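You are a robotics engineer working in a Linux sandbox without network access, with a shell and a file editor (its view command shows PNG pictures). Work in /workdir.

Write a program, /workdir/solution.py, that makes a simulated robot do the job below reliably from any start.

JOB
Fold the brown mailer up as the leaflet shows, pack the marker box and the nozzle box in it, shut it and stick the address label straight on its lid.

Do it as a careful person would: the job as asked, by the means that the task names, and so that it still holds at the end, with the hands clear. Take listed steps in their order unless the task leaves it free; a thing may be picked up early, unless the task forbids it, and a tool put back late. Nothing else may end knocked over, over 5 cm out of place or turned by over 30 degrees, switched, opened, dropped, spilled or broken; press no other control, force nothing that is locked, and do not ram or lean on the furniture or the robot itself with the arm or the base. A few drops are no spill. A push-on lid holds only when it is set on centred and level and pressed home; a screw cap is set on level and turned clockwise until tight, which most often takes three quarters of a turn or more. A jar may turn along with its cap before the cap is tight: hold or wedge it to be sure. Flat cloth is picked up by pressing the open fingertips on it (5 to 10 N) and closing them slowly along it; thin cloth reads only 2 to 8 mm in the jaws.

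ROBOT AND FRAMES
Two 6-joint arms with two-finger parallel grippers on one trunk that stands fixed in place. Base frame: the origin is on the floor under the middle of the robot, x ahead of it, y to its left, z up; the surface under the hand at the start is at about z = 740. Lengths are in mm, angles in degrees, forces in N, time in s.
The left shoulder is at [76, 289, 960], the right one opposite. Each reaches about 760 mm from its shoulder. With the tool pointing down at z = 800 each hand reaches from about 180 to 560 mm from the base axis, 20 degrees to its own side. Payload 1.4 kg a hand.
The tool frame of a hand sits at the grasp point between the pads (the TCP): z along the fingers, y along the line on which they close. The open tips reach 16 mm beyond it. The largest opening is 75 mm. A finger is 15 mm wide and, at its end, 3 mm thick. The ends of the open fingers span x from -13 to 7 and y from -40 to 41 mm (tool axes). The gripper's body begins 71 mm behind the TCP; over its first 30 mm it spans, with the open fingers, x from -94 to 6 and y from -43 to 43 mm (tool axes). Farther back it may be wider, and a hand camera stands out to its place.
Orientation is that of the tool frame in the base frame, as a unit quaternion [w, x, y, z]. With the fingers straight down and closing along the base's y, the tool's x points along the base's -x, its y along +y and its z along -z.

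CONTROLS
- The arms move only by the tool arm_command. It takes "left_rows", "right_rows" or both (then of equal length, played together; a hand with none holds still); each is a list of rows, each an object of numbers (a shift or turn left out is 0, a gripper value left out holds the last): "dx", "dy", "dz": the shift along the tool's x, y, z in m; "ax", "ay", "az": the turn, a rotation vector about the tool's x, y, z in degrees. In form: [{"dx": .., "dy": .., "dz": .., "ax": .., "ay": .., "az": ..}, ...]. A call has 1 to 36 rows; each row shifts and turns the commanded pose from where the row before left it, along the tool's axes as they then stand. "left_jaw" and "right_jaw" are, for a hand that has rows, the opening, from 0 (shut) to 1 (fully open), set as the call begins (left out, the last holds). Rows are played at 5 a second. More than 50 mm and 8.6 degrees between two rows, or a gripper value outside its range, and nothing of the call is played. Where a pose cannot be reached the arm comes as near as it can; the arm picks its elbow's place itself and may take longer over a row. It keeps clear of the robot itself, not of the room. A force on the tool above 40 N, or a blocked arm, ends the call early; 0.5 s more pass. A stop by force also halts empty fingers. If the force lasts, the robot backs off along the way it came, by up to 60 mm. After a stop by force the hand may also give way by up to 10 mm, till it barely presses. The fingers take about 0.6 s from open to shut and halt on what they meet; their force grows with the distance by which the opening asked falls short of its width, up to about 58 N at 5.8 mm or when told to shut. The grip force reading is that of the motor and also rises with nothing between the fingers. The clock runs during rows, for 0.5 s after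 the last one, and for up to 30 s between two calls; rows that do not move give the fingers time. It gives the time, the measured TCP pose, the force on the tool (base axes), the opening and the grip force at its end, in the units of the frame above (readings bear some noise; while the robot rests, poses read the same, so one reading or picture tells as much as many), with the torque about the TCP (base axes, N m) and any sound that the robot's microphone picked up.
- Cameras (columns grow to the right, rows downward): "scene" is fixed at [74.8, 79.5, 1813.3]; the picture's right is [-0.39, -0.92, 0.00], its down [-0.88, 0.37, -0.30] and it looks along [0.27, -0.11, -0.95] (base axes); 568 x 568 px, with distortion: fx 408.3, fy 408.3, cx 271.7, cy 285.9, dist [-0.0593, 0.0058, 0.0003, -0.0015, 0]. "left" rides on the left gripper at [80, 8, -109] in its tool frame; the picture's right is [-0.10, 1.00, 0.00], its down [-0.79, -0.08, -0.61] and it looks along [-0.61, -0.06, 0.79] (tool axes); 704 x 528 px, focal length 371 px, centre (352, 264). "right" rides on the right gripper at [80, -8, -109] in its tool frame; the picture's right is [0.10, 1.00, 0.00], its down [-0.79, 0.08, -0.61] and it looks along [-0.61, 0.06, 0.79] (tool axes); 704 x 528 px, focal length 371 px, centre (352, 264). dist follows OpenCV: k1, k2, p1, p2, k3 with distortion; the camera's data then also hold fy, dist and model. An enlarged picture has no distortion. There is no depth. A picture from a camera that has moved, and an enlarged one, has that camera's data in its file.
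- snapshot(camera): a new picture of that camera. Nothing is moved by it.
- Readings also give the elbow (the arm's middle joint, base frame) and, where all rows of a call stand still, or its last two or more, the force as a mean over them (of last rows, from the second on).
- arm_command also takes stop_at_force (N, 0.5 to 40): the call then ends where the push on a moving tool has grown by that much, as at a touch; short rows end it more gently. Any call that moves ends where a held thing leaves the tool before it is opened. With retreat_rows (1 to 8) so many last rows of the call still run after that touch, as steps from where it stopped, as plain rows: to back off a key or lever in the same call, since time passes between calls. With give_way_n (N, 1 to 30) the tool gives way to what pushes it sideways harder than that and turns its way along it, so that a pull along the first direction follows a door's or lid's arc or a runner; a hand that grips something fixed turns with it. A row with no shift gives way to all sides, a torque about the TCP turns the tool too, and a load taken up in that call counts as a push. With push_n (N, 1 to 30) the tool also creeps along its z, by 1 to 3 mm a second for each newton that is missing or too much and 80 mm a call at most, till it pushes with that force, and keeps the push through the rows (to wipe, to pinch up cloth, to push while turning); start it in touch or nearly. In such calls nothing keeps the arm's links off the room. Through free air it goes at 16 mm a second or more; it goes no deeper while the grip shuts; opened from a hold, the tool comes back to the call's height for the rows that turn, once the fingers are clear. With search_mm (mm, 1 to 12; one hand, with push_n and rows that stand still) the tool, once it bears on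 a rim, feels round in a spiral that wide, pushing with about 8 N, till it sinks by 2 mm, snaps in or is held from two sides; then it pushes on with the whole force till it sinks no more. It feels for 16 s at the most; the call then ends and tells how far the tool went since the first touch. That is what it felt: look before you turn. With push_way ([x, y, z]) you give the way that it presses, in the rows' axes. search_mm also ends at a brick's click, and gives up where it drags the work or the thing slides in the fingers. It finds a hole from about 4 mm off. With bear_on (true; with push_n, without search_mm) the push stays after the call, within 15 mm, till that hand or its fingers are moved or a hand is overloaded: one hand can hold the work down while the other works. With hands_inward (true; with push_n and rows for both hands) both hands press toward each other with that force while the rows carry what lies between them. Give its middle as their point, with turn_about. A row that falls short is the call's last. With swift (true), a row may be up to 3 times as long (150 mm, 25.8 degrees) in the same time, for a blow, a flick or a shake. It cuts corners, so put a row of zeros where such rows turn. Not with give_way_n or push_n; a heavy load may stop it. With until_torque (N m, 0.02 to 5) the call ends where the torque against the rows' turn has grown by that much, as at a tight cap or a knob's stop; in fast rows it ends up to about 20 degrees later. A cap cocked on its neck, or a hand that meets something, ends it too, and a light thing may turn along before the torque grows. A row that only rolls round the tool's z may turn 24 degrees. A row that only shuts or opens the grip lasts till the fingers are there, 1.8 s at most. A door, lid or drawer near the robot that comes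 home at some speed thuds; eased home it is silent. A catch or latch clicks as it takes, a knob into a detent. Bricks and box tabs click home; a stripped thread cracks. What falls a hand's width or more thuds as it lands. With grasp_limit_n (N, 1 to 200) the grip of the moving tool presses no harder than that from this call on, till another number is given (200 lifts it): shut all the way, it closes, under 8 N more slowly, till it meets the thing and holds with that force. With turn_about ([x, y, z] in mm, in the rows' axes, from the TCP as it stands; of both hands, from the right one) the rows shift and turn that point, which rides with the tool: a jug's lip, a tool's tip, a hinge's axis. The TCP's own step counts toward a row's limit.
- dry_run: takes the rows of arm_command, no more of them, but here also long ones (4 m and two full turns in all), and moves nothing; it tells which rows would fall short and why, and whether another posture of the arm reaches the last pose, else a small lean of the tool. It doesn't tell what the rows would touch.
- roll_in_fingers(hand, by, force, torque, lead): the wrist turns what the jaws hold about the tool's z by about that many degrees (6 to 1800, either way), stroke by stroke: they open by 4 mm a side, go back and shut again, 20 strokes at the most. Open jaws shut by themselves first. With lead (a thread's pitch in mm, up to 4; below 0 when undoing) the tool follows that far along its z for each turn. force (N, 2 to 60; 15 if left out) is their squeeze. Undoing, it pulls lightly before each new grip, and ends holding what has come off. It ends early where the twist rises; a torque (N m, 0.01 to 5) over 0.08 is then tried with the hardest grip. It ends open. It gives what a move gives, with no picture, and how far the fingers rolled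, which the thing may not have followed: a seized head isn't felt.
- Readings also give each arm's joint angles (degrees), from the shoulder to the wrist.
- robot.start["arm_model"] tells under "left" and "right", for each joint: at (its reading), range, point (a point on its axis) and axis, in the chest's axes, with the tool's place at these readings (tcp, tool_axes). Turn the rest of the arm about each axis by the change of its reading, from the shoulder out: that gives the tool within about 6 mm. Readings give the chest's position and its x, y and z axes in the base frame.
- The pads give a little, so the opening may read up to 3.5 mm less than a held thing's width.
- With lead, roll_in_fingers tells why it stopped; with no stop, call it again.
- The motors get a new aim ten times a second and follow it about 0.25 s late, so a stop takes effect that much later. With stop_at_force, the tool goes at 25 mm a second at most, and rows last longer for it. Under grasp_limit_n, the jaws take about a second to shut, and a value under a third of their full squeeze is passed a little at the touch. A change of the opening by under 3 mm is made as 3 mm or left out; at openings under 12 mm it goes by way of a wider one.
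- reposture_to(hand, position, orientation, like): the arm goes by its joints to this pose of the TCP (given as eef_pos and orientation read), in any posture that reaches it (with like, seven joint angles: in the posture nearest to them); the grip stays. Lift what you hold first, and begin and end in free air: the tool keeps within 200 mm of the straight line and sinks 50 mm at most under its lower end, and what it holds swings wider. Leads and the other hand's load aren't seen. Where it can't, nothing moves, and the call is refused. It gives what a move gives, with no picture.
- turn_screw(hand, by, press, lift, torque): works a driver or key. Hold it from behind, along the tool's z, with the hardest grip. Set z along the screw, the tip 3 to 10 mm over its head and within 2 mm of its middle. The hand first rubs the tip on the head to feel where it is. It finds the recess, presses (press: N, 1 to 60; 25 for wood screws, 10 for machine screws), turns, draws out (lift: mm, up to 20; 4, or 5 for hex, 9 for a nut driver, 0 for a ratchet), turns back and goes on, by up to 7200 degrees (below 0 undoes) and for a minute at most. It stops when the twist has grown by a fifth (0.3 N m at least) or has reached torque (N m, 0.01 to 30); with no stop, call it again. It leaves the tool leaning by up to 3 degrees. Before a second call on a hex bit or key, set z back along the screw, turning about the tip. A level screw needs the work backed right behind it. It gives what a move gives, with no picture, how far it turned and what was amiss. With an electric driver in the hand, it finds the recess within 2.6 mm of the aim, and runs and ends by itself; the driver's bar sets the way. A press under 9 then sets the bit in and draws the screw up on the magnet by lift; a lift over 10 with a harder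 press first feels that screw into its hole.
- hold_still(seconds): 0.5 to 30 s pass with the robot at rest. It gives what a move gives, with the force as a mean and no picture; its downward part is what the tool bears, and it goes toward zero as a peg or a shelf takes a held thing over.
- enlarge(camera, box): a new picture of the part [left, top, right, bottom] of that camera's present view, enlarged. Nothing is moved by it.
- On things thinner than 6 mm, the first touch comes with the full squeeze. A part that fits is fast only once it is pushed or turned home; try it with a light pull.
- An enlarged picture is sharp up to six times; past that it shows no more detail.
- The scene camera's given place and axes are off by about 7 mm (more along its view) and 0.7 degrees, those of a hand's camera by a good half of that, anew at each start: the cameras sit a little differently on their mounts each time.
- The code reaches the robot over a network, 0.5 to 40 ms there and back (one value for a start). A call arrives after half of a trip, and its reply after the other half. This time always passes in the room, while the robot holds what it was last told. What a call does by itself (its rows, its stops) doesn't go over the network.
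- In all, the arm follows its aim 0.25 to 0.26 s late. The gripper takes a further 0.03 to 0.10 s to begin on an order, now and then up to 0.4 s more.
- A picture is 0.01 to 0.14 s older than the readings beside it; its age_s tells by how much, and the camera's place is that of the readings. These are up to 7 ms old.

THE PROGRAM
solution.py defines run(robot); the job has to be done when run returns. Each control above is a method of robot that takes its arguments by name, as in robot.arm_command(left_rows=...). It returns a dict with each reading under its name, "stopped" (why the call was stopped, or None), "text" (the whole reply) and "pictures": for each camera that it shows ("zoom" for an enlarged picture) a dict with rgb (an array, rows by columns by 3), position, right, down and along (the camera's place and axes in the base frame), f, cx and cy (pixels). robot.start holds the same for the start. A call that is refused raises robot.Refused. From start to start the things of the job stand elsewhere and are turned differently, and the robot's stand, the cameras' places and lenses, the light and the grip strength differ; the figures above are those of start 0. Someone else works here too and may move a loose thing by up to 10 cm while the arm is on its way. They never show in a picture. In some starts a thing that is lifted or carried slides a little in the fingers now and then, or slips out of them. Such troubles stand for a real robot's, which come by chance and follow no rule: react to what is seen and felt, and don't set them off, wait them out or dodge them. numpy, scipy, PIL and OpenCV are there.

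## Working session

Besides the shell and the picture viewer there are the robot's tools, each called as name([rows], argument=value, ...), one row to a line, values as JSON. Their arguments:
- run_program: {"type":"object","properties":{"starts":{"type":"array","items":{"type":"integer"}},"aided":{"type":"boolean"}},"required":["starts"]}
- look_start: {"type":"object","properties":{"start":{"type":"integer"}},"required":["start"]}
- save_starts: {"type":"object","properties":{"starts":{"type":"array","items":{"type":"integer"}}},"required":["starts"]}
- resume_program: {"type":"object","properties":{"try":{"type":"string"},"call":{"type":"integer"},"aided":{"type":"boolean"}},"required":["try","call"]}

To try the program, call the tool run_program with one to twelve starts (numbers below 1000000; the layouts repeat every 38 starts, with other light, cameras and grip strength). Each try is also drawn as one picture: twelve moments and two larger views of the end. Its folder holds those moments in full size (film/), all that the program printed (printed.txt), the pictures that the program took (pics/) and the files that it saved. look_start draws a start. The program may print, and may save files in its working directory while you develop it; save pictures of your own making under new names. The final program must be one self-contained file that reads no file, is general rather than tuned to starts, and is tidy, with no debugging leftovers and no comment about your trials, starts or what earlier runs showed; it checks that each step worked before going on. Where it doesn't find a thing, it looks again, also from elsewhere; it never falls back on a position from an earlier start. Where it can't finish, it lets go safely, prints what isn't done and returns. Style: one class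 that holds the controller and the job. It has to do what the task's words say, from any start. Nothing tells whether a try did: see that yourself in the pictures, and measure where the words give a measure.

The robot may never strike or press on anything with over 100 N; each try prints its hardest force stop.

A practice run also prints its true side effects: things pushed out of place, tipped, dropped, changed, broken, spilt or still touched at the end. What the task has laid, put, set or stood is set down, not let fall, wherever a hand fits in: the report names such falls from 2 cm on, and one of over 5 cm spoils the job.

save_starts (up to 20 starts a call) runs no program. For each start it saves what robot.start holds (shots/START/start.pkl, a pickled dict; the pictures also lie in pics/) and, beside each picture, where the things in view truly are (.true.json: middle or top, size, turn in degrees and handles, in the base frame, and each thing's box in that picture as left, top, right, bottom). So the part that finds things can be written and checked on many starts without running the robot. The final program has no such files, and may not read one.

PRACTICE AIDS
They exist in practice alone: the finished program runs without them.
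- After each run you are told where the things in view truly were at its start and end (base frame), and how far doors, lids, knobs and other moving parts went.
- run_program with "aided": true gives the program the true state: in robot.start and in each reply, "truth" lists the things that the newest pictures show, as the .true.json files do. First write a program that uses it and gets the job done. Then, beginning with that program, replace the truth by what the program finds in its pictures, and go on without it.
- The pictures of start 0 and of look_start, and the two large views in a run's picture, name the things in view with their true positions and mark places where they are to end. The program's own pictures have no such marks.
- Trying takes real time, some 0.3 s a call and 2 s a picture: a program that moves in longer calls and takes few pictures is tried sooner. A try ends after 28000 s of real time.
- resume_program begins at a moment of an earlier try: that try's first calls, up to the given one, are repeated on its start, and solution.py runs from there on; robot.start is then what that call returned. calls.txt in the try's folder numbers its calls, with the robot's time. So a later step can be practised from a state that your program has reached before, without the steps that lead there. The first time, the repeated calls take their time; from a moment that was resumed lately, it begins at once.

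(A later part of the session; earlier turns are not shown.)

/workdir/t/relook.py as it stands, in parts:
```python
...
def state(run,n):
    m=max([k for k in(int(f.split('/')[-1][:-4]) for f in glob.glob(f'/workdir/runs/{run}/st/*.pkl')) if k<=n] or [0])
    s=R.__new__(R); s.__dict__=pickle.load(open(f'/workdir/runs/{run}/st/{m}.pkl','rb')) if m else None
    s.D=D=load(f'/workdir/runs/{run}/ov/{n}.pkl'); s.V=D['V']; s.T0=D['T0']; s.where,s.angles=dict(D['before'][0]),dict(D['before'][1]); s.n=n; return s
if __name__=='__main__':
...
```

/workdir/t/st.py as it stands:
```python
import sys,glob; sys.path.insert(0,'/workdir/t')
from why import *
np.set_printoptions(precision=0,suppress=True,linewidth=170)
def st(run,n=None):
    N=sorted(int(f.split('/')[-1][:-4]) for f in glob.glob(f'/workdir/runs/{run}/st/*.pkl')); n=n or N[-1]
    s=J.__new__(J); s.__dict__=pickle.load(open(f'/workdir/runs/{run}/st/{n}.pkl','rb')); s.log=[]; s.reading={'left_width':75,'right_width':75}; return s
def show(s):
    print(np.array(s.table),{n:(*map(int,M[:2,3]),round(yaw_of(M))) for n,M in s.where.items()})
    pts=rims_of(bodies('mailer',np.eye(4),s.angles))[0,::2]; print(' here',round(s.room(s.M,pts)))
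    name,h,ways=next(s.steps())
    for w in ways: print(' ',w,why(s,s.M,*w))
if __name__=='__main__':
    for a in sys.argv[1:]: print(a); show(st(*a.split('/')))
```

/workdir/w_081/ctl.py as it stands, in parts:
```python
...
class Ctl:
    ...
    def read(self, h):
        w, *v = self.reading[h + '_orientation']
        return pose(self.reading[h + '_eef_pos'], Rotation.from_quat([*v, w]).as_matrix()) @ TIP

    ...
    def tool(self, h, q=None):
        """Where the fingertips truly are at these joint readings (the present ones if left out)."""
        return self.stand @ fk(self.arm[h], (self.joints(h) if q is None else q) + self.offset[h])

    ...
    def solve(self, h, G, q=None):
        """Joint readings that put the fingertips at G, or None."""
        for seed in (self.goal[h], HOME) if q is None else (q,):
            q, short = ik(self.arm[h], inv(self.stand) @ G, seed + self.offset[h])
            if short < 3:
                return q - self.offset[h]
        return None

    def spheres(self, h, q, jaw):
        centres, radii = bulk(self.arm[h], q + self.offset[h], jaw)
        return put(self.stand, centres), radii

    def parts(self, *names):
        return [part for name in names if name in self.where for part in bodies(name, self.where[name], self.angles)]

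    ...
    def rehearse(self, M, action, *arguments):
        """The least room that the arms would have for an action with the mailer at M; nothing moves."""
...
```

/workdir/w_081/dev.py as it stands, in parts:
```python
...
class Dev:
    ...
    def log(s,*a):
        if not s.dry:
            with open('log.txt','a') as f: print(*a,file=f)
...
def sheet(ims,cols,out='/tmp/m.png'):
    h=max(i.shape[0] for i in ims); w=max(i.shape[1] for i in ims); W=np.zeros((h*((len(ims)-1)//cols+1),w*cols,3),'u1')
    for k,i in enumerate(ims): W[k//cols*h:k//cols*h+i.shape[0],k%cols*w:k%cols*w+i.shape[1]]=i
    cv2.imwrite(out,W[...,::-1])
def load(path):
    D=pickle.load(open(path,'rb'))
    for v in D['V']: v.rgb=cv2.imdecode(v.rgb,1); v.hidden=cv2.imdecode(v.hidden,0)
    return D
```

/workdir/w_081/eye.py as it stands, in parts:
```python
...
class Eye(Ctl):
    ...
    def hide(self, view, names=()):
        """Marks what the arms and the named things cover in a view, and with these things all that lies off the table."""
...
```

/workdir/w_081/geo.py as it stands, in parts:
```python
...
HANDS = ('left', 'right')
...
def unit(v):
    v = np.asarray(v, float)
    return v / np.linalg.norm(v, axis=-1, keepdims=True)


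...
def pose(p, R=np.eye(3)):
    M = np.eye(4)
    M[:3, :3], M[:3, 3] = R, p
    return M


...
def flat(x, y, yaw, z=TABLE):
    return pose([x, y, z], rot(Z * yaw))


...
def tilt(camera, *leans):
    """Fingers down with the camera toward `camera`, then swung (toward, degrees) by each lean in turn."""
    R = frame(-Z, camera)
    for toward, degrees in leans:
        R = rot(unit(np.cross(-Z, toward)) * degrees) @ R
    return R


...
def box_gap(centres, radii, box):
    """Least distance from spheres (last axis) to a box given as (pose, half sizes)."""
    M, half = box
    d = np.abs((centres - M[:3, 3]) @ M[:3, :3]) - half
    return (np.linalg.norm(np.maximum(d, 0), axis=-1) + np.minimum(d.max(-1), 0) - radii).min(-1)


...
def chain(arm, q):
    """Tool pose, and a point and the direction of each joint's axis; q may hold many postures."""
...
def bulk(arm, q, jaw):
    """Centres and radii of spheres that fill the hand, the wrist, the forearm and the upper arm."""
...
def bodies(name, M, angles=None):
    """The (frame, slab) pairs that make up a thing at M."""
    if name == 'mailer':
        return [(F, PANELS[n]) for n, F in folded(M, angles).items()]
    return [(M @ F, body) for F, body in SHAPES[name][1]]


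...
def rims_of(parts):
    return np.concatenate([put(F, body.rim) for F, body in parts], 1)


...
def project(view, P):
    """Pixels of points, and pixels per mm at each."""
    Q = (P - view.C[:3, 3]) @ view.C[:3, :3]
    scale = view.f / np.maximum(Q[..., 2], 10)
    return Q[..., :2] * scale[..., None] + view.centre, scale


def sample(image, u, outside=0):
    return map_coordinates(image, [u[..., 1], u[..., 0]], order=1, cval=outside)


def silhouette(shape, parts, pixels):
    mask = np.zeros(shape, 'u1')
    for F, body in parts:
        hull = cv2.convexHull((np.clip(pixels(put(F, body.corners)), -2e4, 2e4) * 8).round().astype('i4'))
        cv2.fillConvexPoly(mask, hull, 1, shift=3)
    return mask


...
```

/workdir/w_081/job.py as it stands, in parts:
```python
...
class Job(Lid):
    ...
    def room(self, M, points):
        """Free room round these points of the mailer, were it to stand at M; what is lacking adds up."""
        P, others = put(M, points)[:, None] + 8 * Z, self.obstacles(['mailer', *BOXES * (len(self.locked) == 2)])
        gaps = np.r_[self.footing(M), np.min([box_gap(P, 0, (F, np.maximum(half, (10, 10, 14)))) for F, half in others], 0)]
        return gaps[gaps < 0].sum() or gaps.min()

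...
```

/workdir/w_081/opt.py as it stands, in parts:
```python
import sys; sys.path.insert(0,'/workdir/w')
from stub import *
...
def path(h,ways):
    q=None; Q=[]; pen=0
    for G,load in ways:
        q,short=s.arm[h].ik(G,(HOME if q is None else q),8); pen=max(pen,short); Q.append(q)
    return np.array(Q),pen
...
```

```bash
cd /workdir; cat t/why.py; OPENBLAS_NUM_THREADS=1 timeout 200 python - <<'E'
import sys; sys.path.insert(0,'/workdir/t')
from st import *
s=st('081_start108',192); show(s)
# trace prise's right-hand postures
rec=[]
class K(J):
    def follow(s,h,path,**k):
        super().follow(h,path,**k)
        f=sys._getframe(2)
        for q in (path[-1][0],):
            C,R=s.spheres(h,q,s.jaw[h]); g=np.array([box_gap(C[i:i+1],R[i:i+1],PLATFORM) for i in range(len(R))])
            o=np.argsort(g)[:3]; P=chain(s.arm[h],q+s.offset[h])[1]
            print(f.f_code.co_name,f.f_lineno,h[0],q,[(int(i),int(g[i]),*map(int,C[i]),int(R[i])) for i in o],'raw',int(box_gap(*bulk(s.arm[h],s.sent[h],s.jaw[h]),PLATFORM)))
s.__class__=K
s.rehearse(s.M,'prise','right',28,28)
print(s.offset, s.stand[:3,3])
E
```

```text
import sys; sys.path.insert(0,'/workdir/t')
from plan import *
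def why(s,M,*way):
    rec=[]
    class W(type(s)):
        def follow(g,h,path,**k):
            f=sys._getframe(1); fr=[]
            while f and f.f_code.co_name!='rehearse':
                if f.f_code.co_name not in('move','travel','bear'): fr.append('%s:%d'%(f.f_code.co_name,f.f_lineno))
                f=f.f_back
            g.fr=fr[0]; return super().follow(h,path,**k)
        def apart(g,h,c,r,postures):
            o,z=g.spheres(OTHER[h],postures[OTHER[h]],g.jaw[OTHER[h]]); D=np.linalg.norm(c[...,None,:]-o,axis=-1)-z-r[:,None]
            k='cmd' if postures is g.sent else 'goal'
            if hasattr(g,'fr') and c.ndim==3:
                i=np.unravel_index(D.argmin(),D.shape); rec.append((D.min().round(),k,'arm',g.fr,h[0],int(i[-2]),int(i[-1]))); rec.append((box_gap(c,r,PLATFORM).min().round(),k,'platform',g.fr,h[0]))
            return super().apart(h,c,r,postures)
        def clearance(g,h,q,jaw,touching=()):
            if hasattr(g,'fr') and np.ndim(q)==2:
                c,r=g.spheres(h,q,jaw)
                for n in g.where:
                    if n not in touching: rec.append((min(box_gap(c,r,(F@b.centre,b.half)).min() for F,b in g.parts(n)).round(),n,g.fr,h[0]))
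            return super().clearance(h,q,jaw,touching)
        def move(g,*a,**k):
            try: super().move(*a,**k)
            except RuntimeError as e: rec.append((-99,str(e),sys._getframe(1).f_lineno)); raise
        def travel(g,*a,**k):
            try: super().travel(*a,**k)
            except RuntimeError as e: rec.append((-99,str(e),sys._getframe(1).f_lineno)); raise
    t=copy.copy(s); t.__class__=W; r=t.rehearse(M,*way)
    return round(r),[' '.join(map(str,x)) for x in sorted(rec,key=lambda x:x[0])[:3] if x[0]<12]
if __name__=='__main__':
    s=setup(35)
    for sp in((408,-31,-90),(395,0,-90),(440,0,-90),(400,-150,-90),(380,-150,-120),(450,60,-60)):
        for h in HANDS: print(sp,h,*why(s,flat(*sp),(),'front_wall',h))
    s.locked=HANDS; s.angles={n:90. for n in PANELS}; s.angles['bottom']=0
    for end in(1,-1): print(why(s,flat(380,0,-90),('label','feeder'),'label','right',end,55))
[ 160. 1100.] {'mailer': (362, -151, -105), 'leaflet': (486, 157, -88), 'label': (391, -440, -108), 'marker box': (321, 196, 180), 'nozzle box': (307, 282, -180), 'board': (330, 239, 180), 'feeder': (391, -440, -108)}
 here 9
  ('prise', 'right', 10, 44) (-99, ['-99 the left hand cannot reach [462. -76. 821.] 45', '-28.0 goal platform prise:117 r', '-28.0 cmd platform prise:117 r'])
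  ('prise', 'left', 10, 44) (-34, ['-34.0 cmd platform prise:117 l', '-34.0 cmd platform prise:119 l', '-31.0 goal platform prise:117 l'])
  ('prise', 'right', 28, 44) (-34, ['-34.0 cmd platform prise:121 r', '-32.0 cmd platform prise:119 r', '-31.0 goal platform prise:121 r'])
  ('prise', 'left', 28, 44) (-34, ['-34.0 cmd platform prise:117 l', '-34.0 cmd platform prise:119 l', '-31.0 goal platform prise:117 l'])
  ('prise', 'right', 10, 28) (-99, ['-99 the left hand cannot reach [462. -76. 821.] 45', '-13.0 cmd platform prise:117 r', '-11.0 goal platform prise:117 r'])
  ('prise', 'left', 10, 28) (-17, ['-17.0 cmd platform prise:117 l', '-17.0 cmd platform prise:119 l', '-14.0 goal platform prise:117 l'])
  ('prise', 'right', 28, 28) (-14, ['-14.0 cmd platform prise:119 r', '-13.0 cmd platform prise:117 r', '-11.0 goal platform prise:117 r'])
  ('prise', 'left', 28, 28) (-17, ['-17.0 cmd platform prise:117 l', '-17.0 cmd platform prise:119 l', '-14.0 goal platform prise:117 l'])
prise 117 r [ 56.  -4. 155.   5. 110. -26.] [(8, -11, 164, -143, 855, 16), (5, -6, 169, -110, 863, 16), (11, -4, 177, -252, 894, 22)] raw -10
take 45 l [46. 46. 74. 30. 98. 29.] [(38, 69, 107, 251, 1003, 40), (37, 115, 141, 217, 1049, 40), (11, 133, 315, -28, 892, 22)] raw 71
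take 47 l [45. 56. 67. 27. 97. 28.] [(38, 60, 113, 247, 994, 40), (37, 96, 153, 209, 1030, 40), (36, 130, 192, 170, 1066, 45)] raw 61
prise 119 r [ 56.   7. 158.  -8. 110. -26.] [(8, -11, 164, -143, 819, 16), (5, -6, 169, -110, 827, 16), (10, -4, 176, -133, 919, 35)] raw -12
prise 120 l [44. 56. 56. 42. 96. 28.] [(38, 61, 113, 248, 995, 40), (37, 98, 153, 210, 1032, 40), (36, 133, 192, 173, 1068, 45)] raw 63
prise 121 r [ 49.  11. 157. -12. 108. -33.] [(10, 11, 201, -139, 915, 35), (8, 13, 189, -149, 815, 16), (5, 18, 194, -117, 823, 16)] raw 17
prise 125 l [45. 54. 65. 31. 97. 28.] [(38, 62, 112, 248, 996, 40), (37, 100, 151, 211, 1034, 40), (36, 136, 189, 173, 1072, 45)] raw 65
prise 125 l [45. 55. 66. 30. 97. 28.] [(38, 62, 112, 248, 996, 40), (37, 99, 151, 210, 1033, 40), (36, 134, 190, 172, 1070, 45)] raw 63
prise 125 l [45. 56. 66. 29. 97. 28.] [(38, 61, 112, 247, 995, 40), (37, 98, 152, 209, 1032, 40), (36, 132, 191, 171, 1069, 45)] raw 62
prise 125 l [45. 56. 67. 28. 97. 28.] [(38, 60, 113, 247, 994, 40), (37, 97, 152, 209, 1031, 40), (36, 131, 192, 171, 1067, 45)] raw 62
lift 281 l [46. 46. 74. 31. 98. 29.] [(38, 70, 107, 251, 1004, 40), (37, 115, 140, 218, 1049, 40), (11, 133, 315, -28, 895, 22)] raw 72
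hold 29 l [ 48.  57.  64.  43.  57. -64.] [(38, 60, 110, 244, 994, 40), (37, 95, 148, 203, 1029, 40), (36, 127, 186, 163, 1064, 45)] raw 61
hold 31 l [ 48.  59.  65.  40.  57. -64.] [(38, 57, 111, 243, 991, 40), (37, 91, 150, 202, 1025, 40), (36, 121, 189, 160, 1058, 45)] raw 59
hold 33 l [ 48.  60.  65.  38.  57. -64.] [(38, 57, 112, 243, 991, 40), (37, 89, 151, 201, 1023, 40), (36, 119, 190, 159, 1055, 45)] raw 52
prise 129 r [ 48.   8. 156.  -9. 107. -33.] [(8, 16, 192, -150, 823, 16), (10, 18, 204, -140, 923, 35), (5, 21, 197, -117, 831, 16)] raw 36
prise 129 r [ 46.   6. 154.  -5. 105. -35.] [(8, 23, 199, -152, 834, 16), (5, 27, 203, -119, 842, 16), (11, 31, 213, -262, 872, 22)] raw 45
prise 129 r [ 44.   4. 153.  -1. 104. -37.] [(8, 31, 207, -154, 844, 16), (5, 36, 212, -121, 852, 16), (11, 40, 222, -264, 881, 22)] raw 54
prise 129 r [ 41.   3. 150.   2. 102. -39.] [(8, 41, 217, -157, 852, 16), (5, 46, 222, -124, 860, 16), (11, 50, 232, -267, 889, 22)] raw 64
prise 129 r [ 38.   3. 148.   4. 100. -41.] [(8, 52, 228, -160, 859, 16), (5, 57, 233, -127, 867, 16), (11, 61, 243, -270, 894, 22)] raw 74
prise 132 r [ 52.  -8. 152.  13. 108. -29.] [(8, 0, 175, -145, 879, 16), (5, 3, 179, -113, 887, 16), (2, 8, 184, -80, 895, 16)] raw 3
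{'left': array([-1.,  1.,  1.,  0.,  0.,  0.]), 'right': array([ 1.,  0.,  1., -3., -1., -0.])} [16. -1. -2.]
```

```bash
cd /workdir; cat > t/wide.py <<'E'
import sys; sys.path.insert(0,'/workdir/t')
from st import *
s=st('081_start108',192)
pts=rims_of(bodies('mailer',np.eye(4),s.angles))[0,::2]
ways=[('prise',h,lean,44) for lean in (10,28) for h in HANDS]+[('prise',h,lean,28) for lean in (10,28) for h in HANDS]
for yaw in range(-165,-14,10):
    best=[]
    for x in range(290,491,20):
        for y in range(-300,61,20):
            M=flat(x,y,yaw); r=s.room(M,pts)
            if r>-25: best.append((x,y,r))
    out=[]
    for x,y,r in sorted(best,reverse=True)[:14]:
        R=[s.rehearse(flat(x,y,yaw),*w) for w in ways]; out.append((round(min(r,max(R))),x,y,round(r),int(np.argmax(R)),round(max(R))))
    print(yaw,len(best),sorted(out,reverse=True)[:3],flush=True)
E
(OPENBLAS_NUM_THREADS=1 timeout 1500 python t/wide.py > /tmp/wide.txt 2>&1 &) ; cat > /tmp/edge.py <<'E'
import sys,glob,pickle; sys.path.insert(0,'/workdir/w')
from dev import *
E=pickle.load(open('/workdir/t/edges.pkl','rb'))
import matplotlib
E
python - <<'E'
import sys,glob,pickle,re; sys.path.insert(0,'/workdir/w')
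from dev import *
ims=[]
for run in ('081_start100','081_start78','081_start101','081_start77','081_start86','081_start97'):
    n=re.findall(r'discover (\d+)',open(f'/workdir/runs/{run}/log.txt').read())[-1 if run!='081_start77' else 1]
    D=load(f'/workdir/runs/{run}/ov/{n}.pkl'); v=D['V'][0]
    g=np.array([[(x,y,740) for y in range(450,-451,-3)] for x in range(1100,60,-3)],float); u=project(v,g)[0]
    im=np.stack([sample(v.rgb[...,c],u) for c in range(3)],-1); cv2.putText(im,run,(3,14),0,.5,(255,255,0),1)
    for x in (160,260,360): im[(1100-x)//3,::4]=(255,0,0)
    ims.append(im)
sheet(ims,6)
E
```

```text
(no output)
```

View /tmp/m.png

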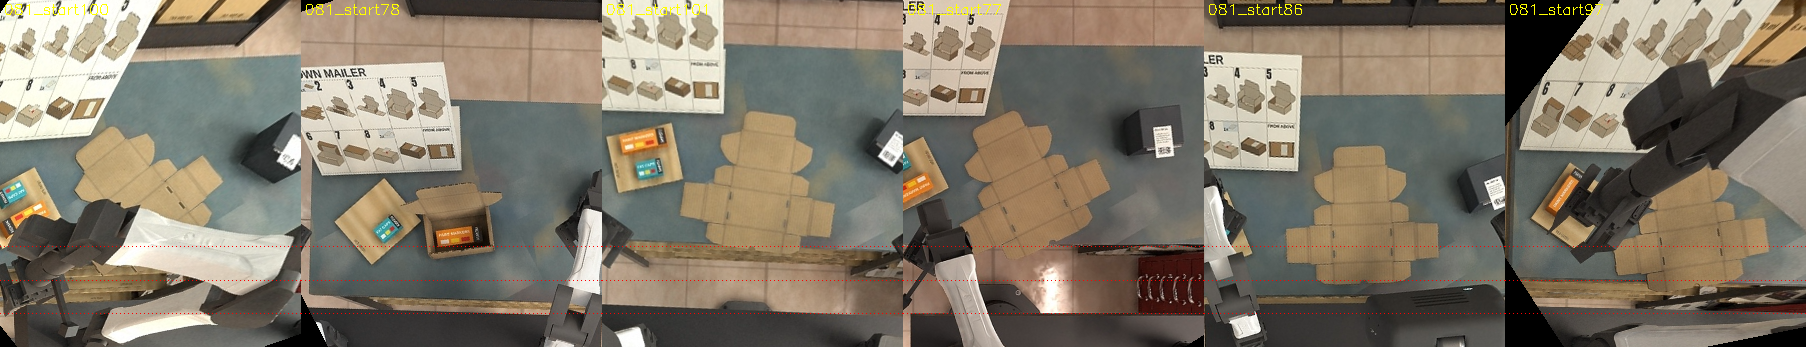

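```bash
cd /workdir; ls runs/081_start100/pics | head -50 | tr '\n' ' '; cat runs/081_start100/pics/$(ls runs/081_start100/pics | grep json | sed -n 8p); OPENBLAS_NUM_THREADS=1 timeout 300 python - <<'E'
import sys; sys.path.insert(0,'/workdir/t')
from st import *
np.set_printoptions(precision=2,suppress=True,linewidth=170)
import glob,os
for d in sorted(glob.glob('/workdir/runs/081_*')+glob.glob('/workdir/runs/076_*')):
    run=os.path.basename(d); s=st(run); eye=s.lens['scene'].C[:3,3]; x,y=400,-30
    rays=unit(np.array([(x+a,y+b,TABLE+30) for a in range(-100,201,50) for b in range(-150,151,50)])-eye); o=[]
    for h in HANDS:
        g=SIDE[h]; r=[]
        for p,camera in (([290,-g*400,930],[-1,-g*.7,0]),([120,-g*520,960],[-1,g*.3,0]),([330,-g*600,930],[-1,g*.3,0]),([150,-g*750,900],[-1,g*1,0]),([230,-g*290,930],[-1,0,0])):
            q=s.solve(h,pose(p,tilt(unit(camera))),HOME)
            if q is None: r.append(9); continue
            c,R=s.spheres(h,q,75); r.append((np.linalg.norm(np.cross((c-eye)[:,None],rays),axis=-1)<1.2*R[:,None]).any(0).mean())
        o.append(np.array(r))
    print(run,eye.round().astype(int),*o)
E
```

```text
000_left.json 000_left.png 000_right.json 000_right.png 000_scene.json 000_scene.png 004_zoom.json 004_zoom.png 005_left.json 005_left.png 006_right.json 006_right.png 007_zoom.json 007_zoom.png 010_left.json 010_left.png 012_left.json 012_left.png 015_left.json 015_left.png 018_left.json 018_left.png 020_left.json 020_left.png 023_left.json 023_left.png 025_left.json 025_left.png 028_left.json 028_left.png 031_left.json 031_left.png 035_right.json 035_right.png 038_right.json 038_right.png 040_right.json 040_right.png 043_right.json 043_right.png 045_right.json 045_right.png 048_right.json 048_right.png 050_right.json 050_right.png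 053_right.json 053_right.png 055_right.json 055_right.png {"position": [385.6, 142.3, 991.9], "right": [0.2102, -0.7568, 0.6189], "down": [-0.9646, -0.2636, 0.0052], "along": [0.1592, -0.5981, -0.7854], "f": 370.6, "cx": 352.0, "cy": 264.0, "age_s": 0.029}076_start38 [ 196  516 1672] [0.02 0.   0.   9.   0.24] [0. 0. 0. 9. 0.]
076_start39 [ 226  377 1803] [0. 0. 0. 9. 0.] [0. 0. 0. 9. 0.]
076_start40 [ 166 -121 1799] [0. 0. 0. 9. 0.] [0. 0. 0. 9. 0.]
076_start42 [ -15  800 1373] [0.33 0.71 0.82 9.   0.61] [0. 0. 0. 9. 0.]
076_start44 [ 167  860 1771] [0.53 0.   0.02 9.   0.55] [0. 0. 0. 9. 0.]
076_start48 [   2  101 1822] [0. 0. 0. 9. 0.] [0. 0. 0. 9. 0.]
076_start57 [ -44  740 1392] [0.27 0.67 0.88 9.   0.69] [0. 0. 0. 9. 0.]
076_start62 [  92   28 2180] [0. 0. 0. 9. 0.] [0. 0. 0. 9. 0.]
076_start63 [ 166   18 1825] [0. 0. 0. 9. 0.] [0. 0. 0. 9. 0.]
076_start73 [  90  -91 1777] [0. 0. 0. 9. 0.] [0. 0. 0. 9. 0.]
081_start100 [ -78  948 1723] [0.71 0.41 0.43 9.   0.71] [0. 0. 0. 9. 0.]
081_start101 [ 143   72 1815] [0. 0. 0. 9. 0.] [0. 0. 0. 9. 0.]
081_start107 [  82  184 1817] [0. 0. 0. 9. 0.] [0. 0. 0. 9. 0.]
081_start108 [-200  948 2084] [0.53 0.06 0.   9.   0.61] [0. 0. 0. 9. 0.]
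081_start112 [ 133   12 1823] [0. 0. 0. 9. 0.] [0. 0. 0. 9. 0.]
081_start77 [ 278  440 1808] [0.   0.   0.   9.   0.02] [0. 0. 0. 9. 0.]
081_start78 [  41 -222 2096] [0. 0. 0. 9. 0.] [0. 0. 0. 9. 0.]
081_start82 [ 309  701 1442] [0.73 0.   0.   9.   0.37] [0. 0. 0. 9. 0.]
081_start86 [-116  197 2144] [0. 0. 0. 9. 0.] [0. 0. 0. 9. 0.]
081_start89 [-201   99 2119] [0. 0. 0. 9. 0.] [0. 0. 0. 9. 0.]
081_start93 [  50   52 2181] [0. 0. 0. 9. 0.] [0. 0. 0. 9. 0.]
081_start97 [  93  698 1414] [0.51 0.59 0.84 9.   0.55] [0. 0. 0. 9. 0.]
```

```bash
cd /workdir; OPENBLAS_NUM_THREADS=1 timeout 500 python - <<'E'
import sys; sys.path.insert(0,'/workdir/t')
from st import *
np.set_printoptions(precision=2,suppress=True,linewidth=170)
runs=['076_start42','076_start57','081_start100','081_start97','081_start108','081_start82','076_start44']
S=[st(r) for r in runs]; s=S[0]; print(s.arm['left'].range)
rng=np.random.default_rng(0); q=rng.uniform([-150,-60,10,-80,0,-100],[170,110,165,80,170,100],(40000,6)); q=np.clip(q,s.arm['left'].range[:,0]+5,s.arm['left'].range[:,1]-5)
c,R=s.spheres('left',q,75); T=s.tool('left',q)
ok=(box_gap(c,R,PLATFORM)>30)&((c[...,2]-R).min(1)>880)
q,c,T=q[ok],c[ok],T[ok]; print(len(q))
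H=[]
for t in S:
    eye=t.lens['scene'].C[:3,3]; rays=unit(np.array([(400+a,-30+b,TABLE+30) for a in range(-100,201,50) for b in range(-150,151,50)])-eye)
    d=c-eye; along=d@rays.T; H.append((((d*d).sum(-1)[...,None]-along**2)<(1.2*R[:,None])**2).any(1).mean(1))
H=np.array(H).T
for i in np.argsort(H[:,:4].mean(1))[:14]: print(q[i].round(),T[i,:3,3].round(),T[i,:3,2],H[i])
print()
m=(q[:,0]<60)
for i in np.argsort(H[:,:4].mean(1)+~m)[:8]: print(q[i].round(),T[i,:3,3].round(),T[i,:3,2],H[i])
for p,camera in (([290,400,930],[-1,.7,0]),([120,520,960],[-1,-.3,0])): print(s.solve('left',pose(p,tilt(unit(camera))),HOME))
E
cat /tmp/wide.txt
```

```text
[[-148.  173.]
 [ -88.  118.]
 [   2.  175.]
 [ -88.   88.]
 [   2.  178.]
 [-118.  118.]]
22518
[ 14.  -4.  43. -12.  82. -53.] [ 294.  246. 1672.] [ 0.37 -0.22  0.9 ] [0.   0.   0.   0.   0.12 0.   0.  ]
[-118.   70.   11.   32.   57.   61.] [-151.  971. 1043.] [ 0.1   0.95 -0.31] [0. 0. 0. 0. 0. 0. 0.]
[-121.  -41.   35.   65.   90.   -5.] [  35.  307. 1493.] [-0.47  0.72  0.51] [0.  0.  0.  0.  0.1 0.  0. ]
[  1. -56. 102. -19. 130.  97.] [  81.  385. 1540.] [0.32 0.65 0.69] [0.   0.   0.   0.   0.08 0.   0.  ]
[-54. -55.  78. -26.   7.  89.] [ 102.   60. 1416.] [ 0.78 -0.6   0.16] [0. 0. 0. 0. 0. 0. 0.]
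[-137.    4.   37.  -51.   69.  -25.] [ -37.  438. 1695.] [0.34 0.12 0.93] [0. 0. 0. 0. 0. 0. 0.]
[-105.  -11.   83.   48.  130.  -39.] [-166.  600. 1210.] [-0.79  0.47 -0.39] [0. 0. 0. 0. 0. 0. 0.]
[117.   4.  15. -40.  64. -73.] [  10.  324. 1714.] [-0.23  0.49  0.84] [0. 0. 0. 0. 0. 0. 0.]
[-44. -36.  77.  -5. 131.  69.] [  78.  458. 1581.] [-0.17  0.78  0.6 ] [0.   0.   0.   0.   0.14 0.   0.  ]
[-61. -30.  57. -21.  10.  45.] [ 199.  194. 1509.] [ 0.85 -0.48  0.21] [0. 0. 0. 0. 0. 0. 0.]
[ 44.  -1.  38.  -5.  29. -58.] [ 122.   28. 1610.] [-0.43 -0.8   0.43] [0.   0.   0.   0.   0.08 0.   0.  ]
[132.  29.  27.  28.  67.  23.] [-400.  -54. 1347.] [-0.9  -0.42  0.09] [0. 0. 0. 0. 0. 0. 0.]
[ -0. -20.  20.  28.  71. -72.] [  55.  281. 1677.] [ 0.41 -0.32  0.86] [0. 0. 0. 0. 0. 0. 0.]
[-141.   14.   94.   43.  102.   81.] [-303.  594.  950.] [-0.51  0.12 -0.85] [0. 0. 0. 0. 0. 0. 0.]

[ 40. -59. 117.  -6.  58.  92.] [  69.  109. 1405.] [ 0.17 -0.83  0.54] [0.   0.   0.   0.   0.02 0.   0.  ]
[-117.  -16.   21.   11.   99.   80.] [  53.  298. 1713.] [-0.31  0.15  0.94] [0.   0.   0.   0.   0.06 0.   0.  ]
[-29. -35.  19.  45.   7. -38.] [  -9.   70. 1488.] [ 0.52 -0.84  0.14] [0. 0. 0. 0. 0. 0. 0.]
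[-98.  -5.  53. -64. 105.  79.] [  24.  368. 1678.] [-0.26 -0.32  0.91] [0.   0.   0.   0.   0.18 0.   0.  ]
[-57. -27.  52.   4. 111.  61.] [  66.  394. 1661.] [-0.1   0.57  0.82] [0. 0. 0. 0. 0. 0. 0.]
[-96. -38.  93. -57.  71. -43.] [  69.  353. 1612.] [ 0.29 -0.03  0.96] [0.   0.   0.   0.   0.06 0.   0.  ]
[ 42. -30.  20.  -1. 147. -43.] [  17.  558. 1571.] [0.5  0.69 0.52] [0.  0.  0.  0.  0.1 0.  0. ]
[-49. -36.  36. -43.   8.  89.] [  30.   -0. 1457.] [ 0.66 -0.74  0.13] [0. 0. 0. 0. 0. 0. 0.]
[-16.21   2.31 109.5   70.38  88.84 -54.68]
[-65.92  -3.9  108.07  77.38  89.7  -52.69]
-165 0 []
-155 0 []
-145 0 []
-135 6 [(-49, 290, -40, -8, 4, -49), (-49, 290, -60, -6, 4, -49), (-49, 290, -80, -6, 4, -49)]
-125 12 [(-47, 310, -120, 0, 4, -47), (-47, 310, -140, 1, 4, -47), (-47, 310, -160, -9, 4, -47)]
-115 20 [(-22, 350, -120, -19, 4, -22), (-22, 350, -140, -17, 4, -22), (-22, 350, -160, -15, 4, -22)]
-105 26 [(-7, 370, -140, 2, 7, -7), (-8, 370, -160, 2, 7, -8), (-8, 370, -180, 3, 7, -8)]
```

```bash
cd /workdir; cat > t/edge2.py <<'E'
import sys,json,os; sys.path.insert(0,'/workdir/t')
from st import *
E=pickle.load(open('/workdir/t/edges.pkl','rb'))
def calviews(run):
    N=sorted(int(f.split('/')[-1][:-4]) for f in glob.glob(f'/workdir/runs/{run}/st/*.pkl')); s=st(run,N[0]); s.dry=None
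    F=sorted(glob.glob(f'/workdir/runs/{run}/pics/*.json')); F=[f for f in F if 'true' not in f][6:26]; V=[]; parked=dict(s.goal)
    for f in F:
        p=json.load(open(f)); p['rgb']=cv2.imread(f[:-4]+'png')[...,::-1].copy(); c=f.split('_')[-1][:-5].replace('zoom','scene'); s.goal=dict(parked)
        U,_,W=np.linalg.svd(np.c_[p['right'],p['down'],p['along']]); G=pose(p['position'],U@W)
        v=SimpleNamespace(camera=c,rgb=p['rgb'],f=p['f'],centre=np.array([p['cx'],p['cy']]),seat=G if c=='scene' else s.lens[c].seat,q=None)
        if c!='scene':
            v.q=min((ik(s.arm[c],G@inv(v.seat),np.array(x,float),-5) for x in (HOME,[40,30,90,0,90,60],[-40,30,90,0,90,-60])),key=lambda r:r[1])[0]; s.goal[c]=v.q
        v.C=s.eye(v,v.q); t=s.table; s.table=(160,1100); s.hide(v,['leaflet','board'][:1] if c!='scene' else ()); s.table=t; V.append(v)
    return s,V
def profile(s,V):
    ahead=np.arange(160,1100,3.)
    grid,sums=np.array([[(x,y,TABLE) for y in range(-300,301,10)] for x in ahead]),np.zeros((2,len(ahead)))
    for view in V:
        u=project(view,grid)[0]
        seen=sample(view.hidden|silhouette(view.hidden.shape,s.parts('mailer','leaflet'),lambda P:project(view,P)[0]),u,1)==0
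        r,g,b=(sample(view.rgb[...,c].astype('f4'),u) for c in range(3))
        green=(g-r)/(r+g+b+40)
        sums+=(seen*np.clip(green,-.03,.03)).sum(1),seen.sum(1)
    return ahead,sums
if __name__=='__main__':
    import matplotlib; matplotlib.use('Agg'); import matplotlib.pyplot as P
E
OPENBLAS_NUM_THREADS=1 timeout 550 python - <<'E'
import sys; sys.path.insert(0,'/workdir/t')
src=open('/workdir/t/edge2.py').read().split("if __name__")[0]; exec(src)
ims=[]; ALL={}
for d in sorted(glob.glob('/workdir/runs/081_*')+glob.glob('/workdir/runs/076_*')):
    run=os.path.basename(d); s,V=calviews(run); a,S=profile(s,V); k=int(run.split('start')[1])%38
    im=np.full((150,320,3),255,'u1'); m=S[0]/np.maximum(S[1],1)
    im[75]=200
    for i in range(len(a)):
        im[int(np.clip(75-m[i]*2300,0,149)),i]=(0,0,0); im[149-min(149,int(S[1][i]/5)),i]=(0,160,255)
    im[:,max(0,int((E[k][0]-160)/3))]=(255,0,0); im[::3,max(0,int((s.table[0]-160)/3))]=(0,200,0)
    cv2.putText(im,run,(100,140),0,.45,(0,0,0),1); ims.append(im); ALL[run]=(a,S,s.M[0,3],s.table,E[k])
sheet(ims,5); pickle.dump(ALL,open('/tmp/prof.pkl','wb'))
E
cat /tmp/wide.txt | tail -9
```

```text
-95 17 [(-25, 370, -180, -25, 7, -9), (-32, 350, -180, 3, 4, -32), (-32, 350, -200, -6, 4, -32)]
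-85 8 [(-68, 310, -200, -12, 4, -68), (-68, 310, -220, -11, 4, -68), (-87, 290, -180, -11, 4, -87)]
-75 1 [(-87, 290, -200, -21, 4, -87)]
-65 0 []
-55 0 []
-45 0 []
-35 0 []
-25 5 [(-99, 290, -180, -10, 0, -99), (-99, 290, -200, 2, 0, -99), (-99, 290, -220, 4, 0, -99)]
-15 13 [(-99, 330, -220, -14, 0, -99), (-99, 330, -240, -1, 0, -99), (-99, 310, -200, -16, 0, -99)]
```

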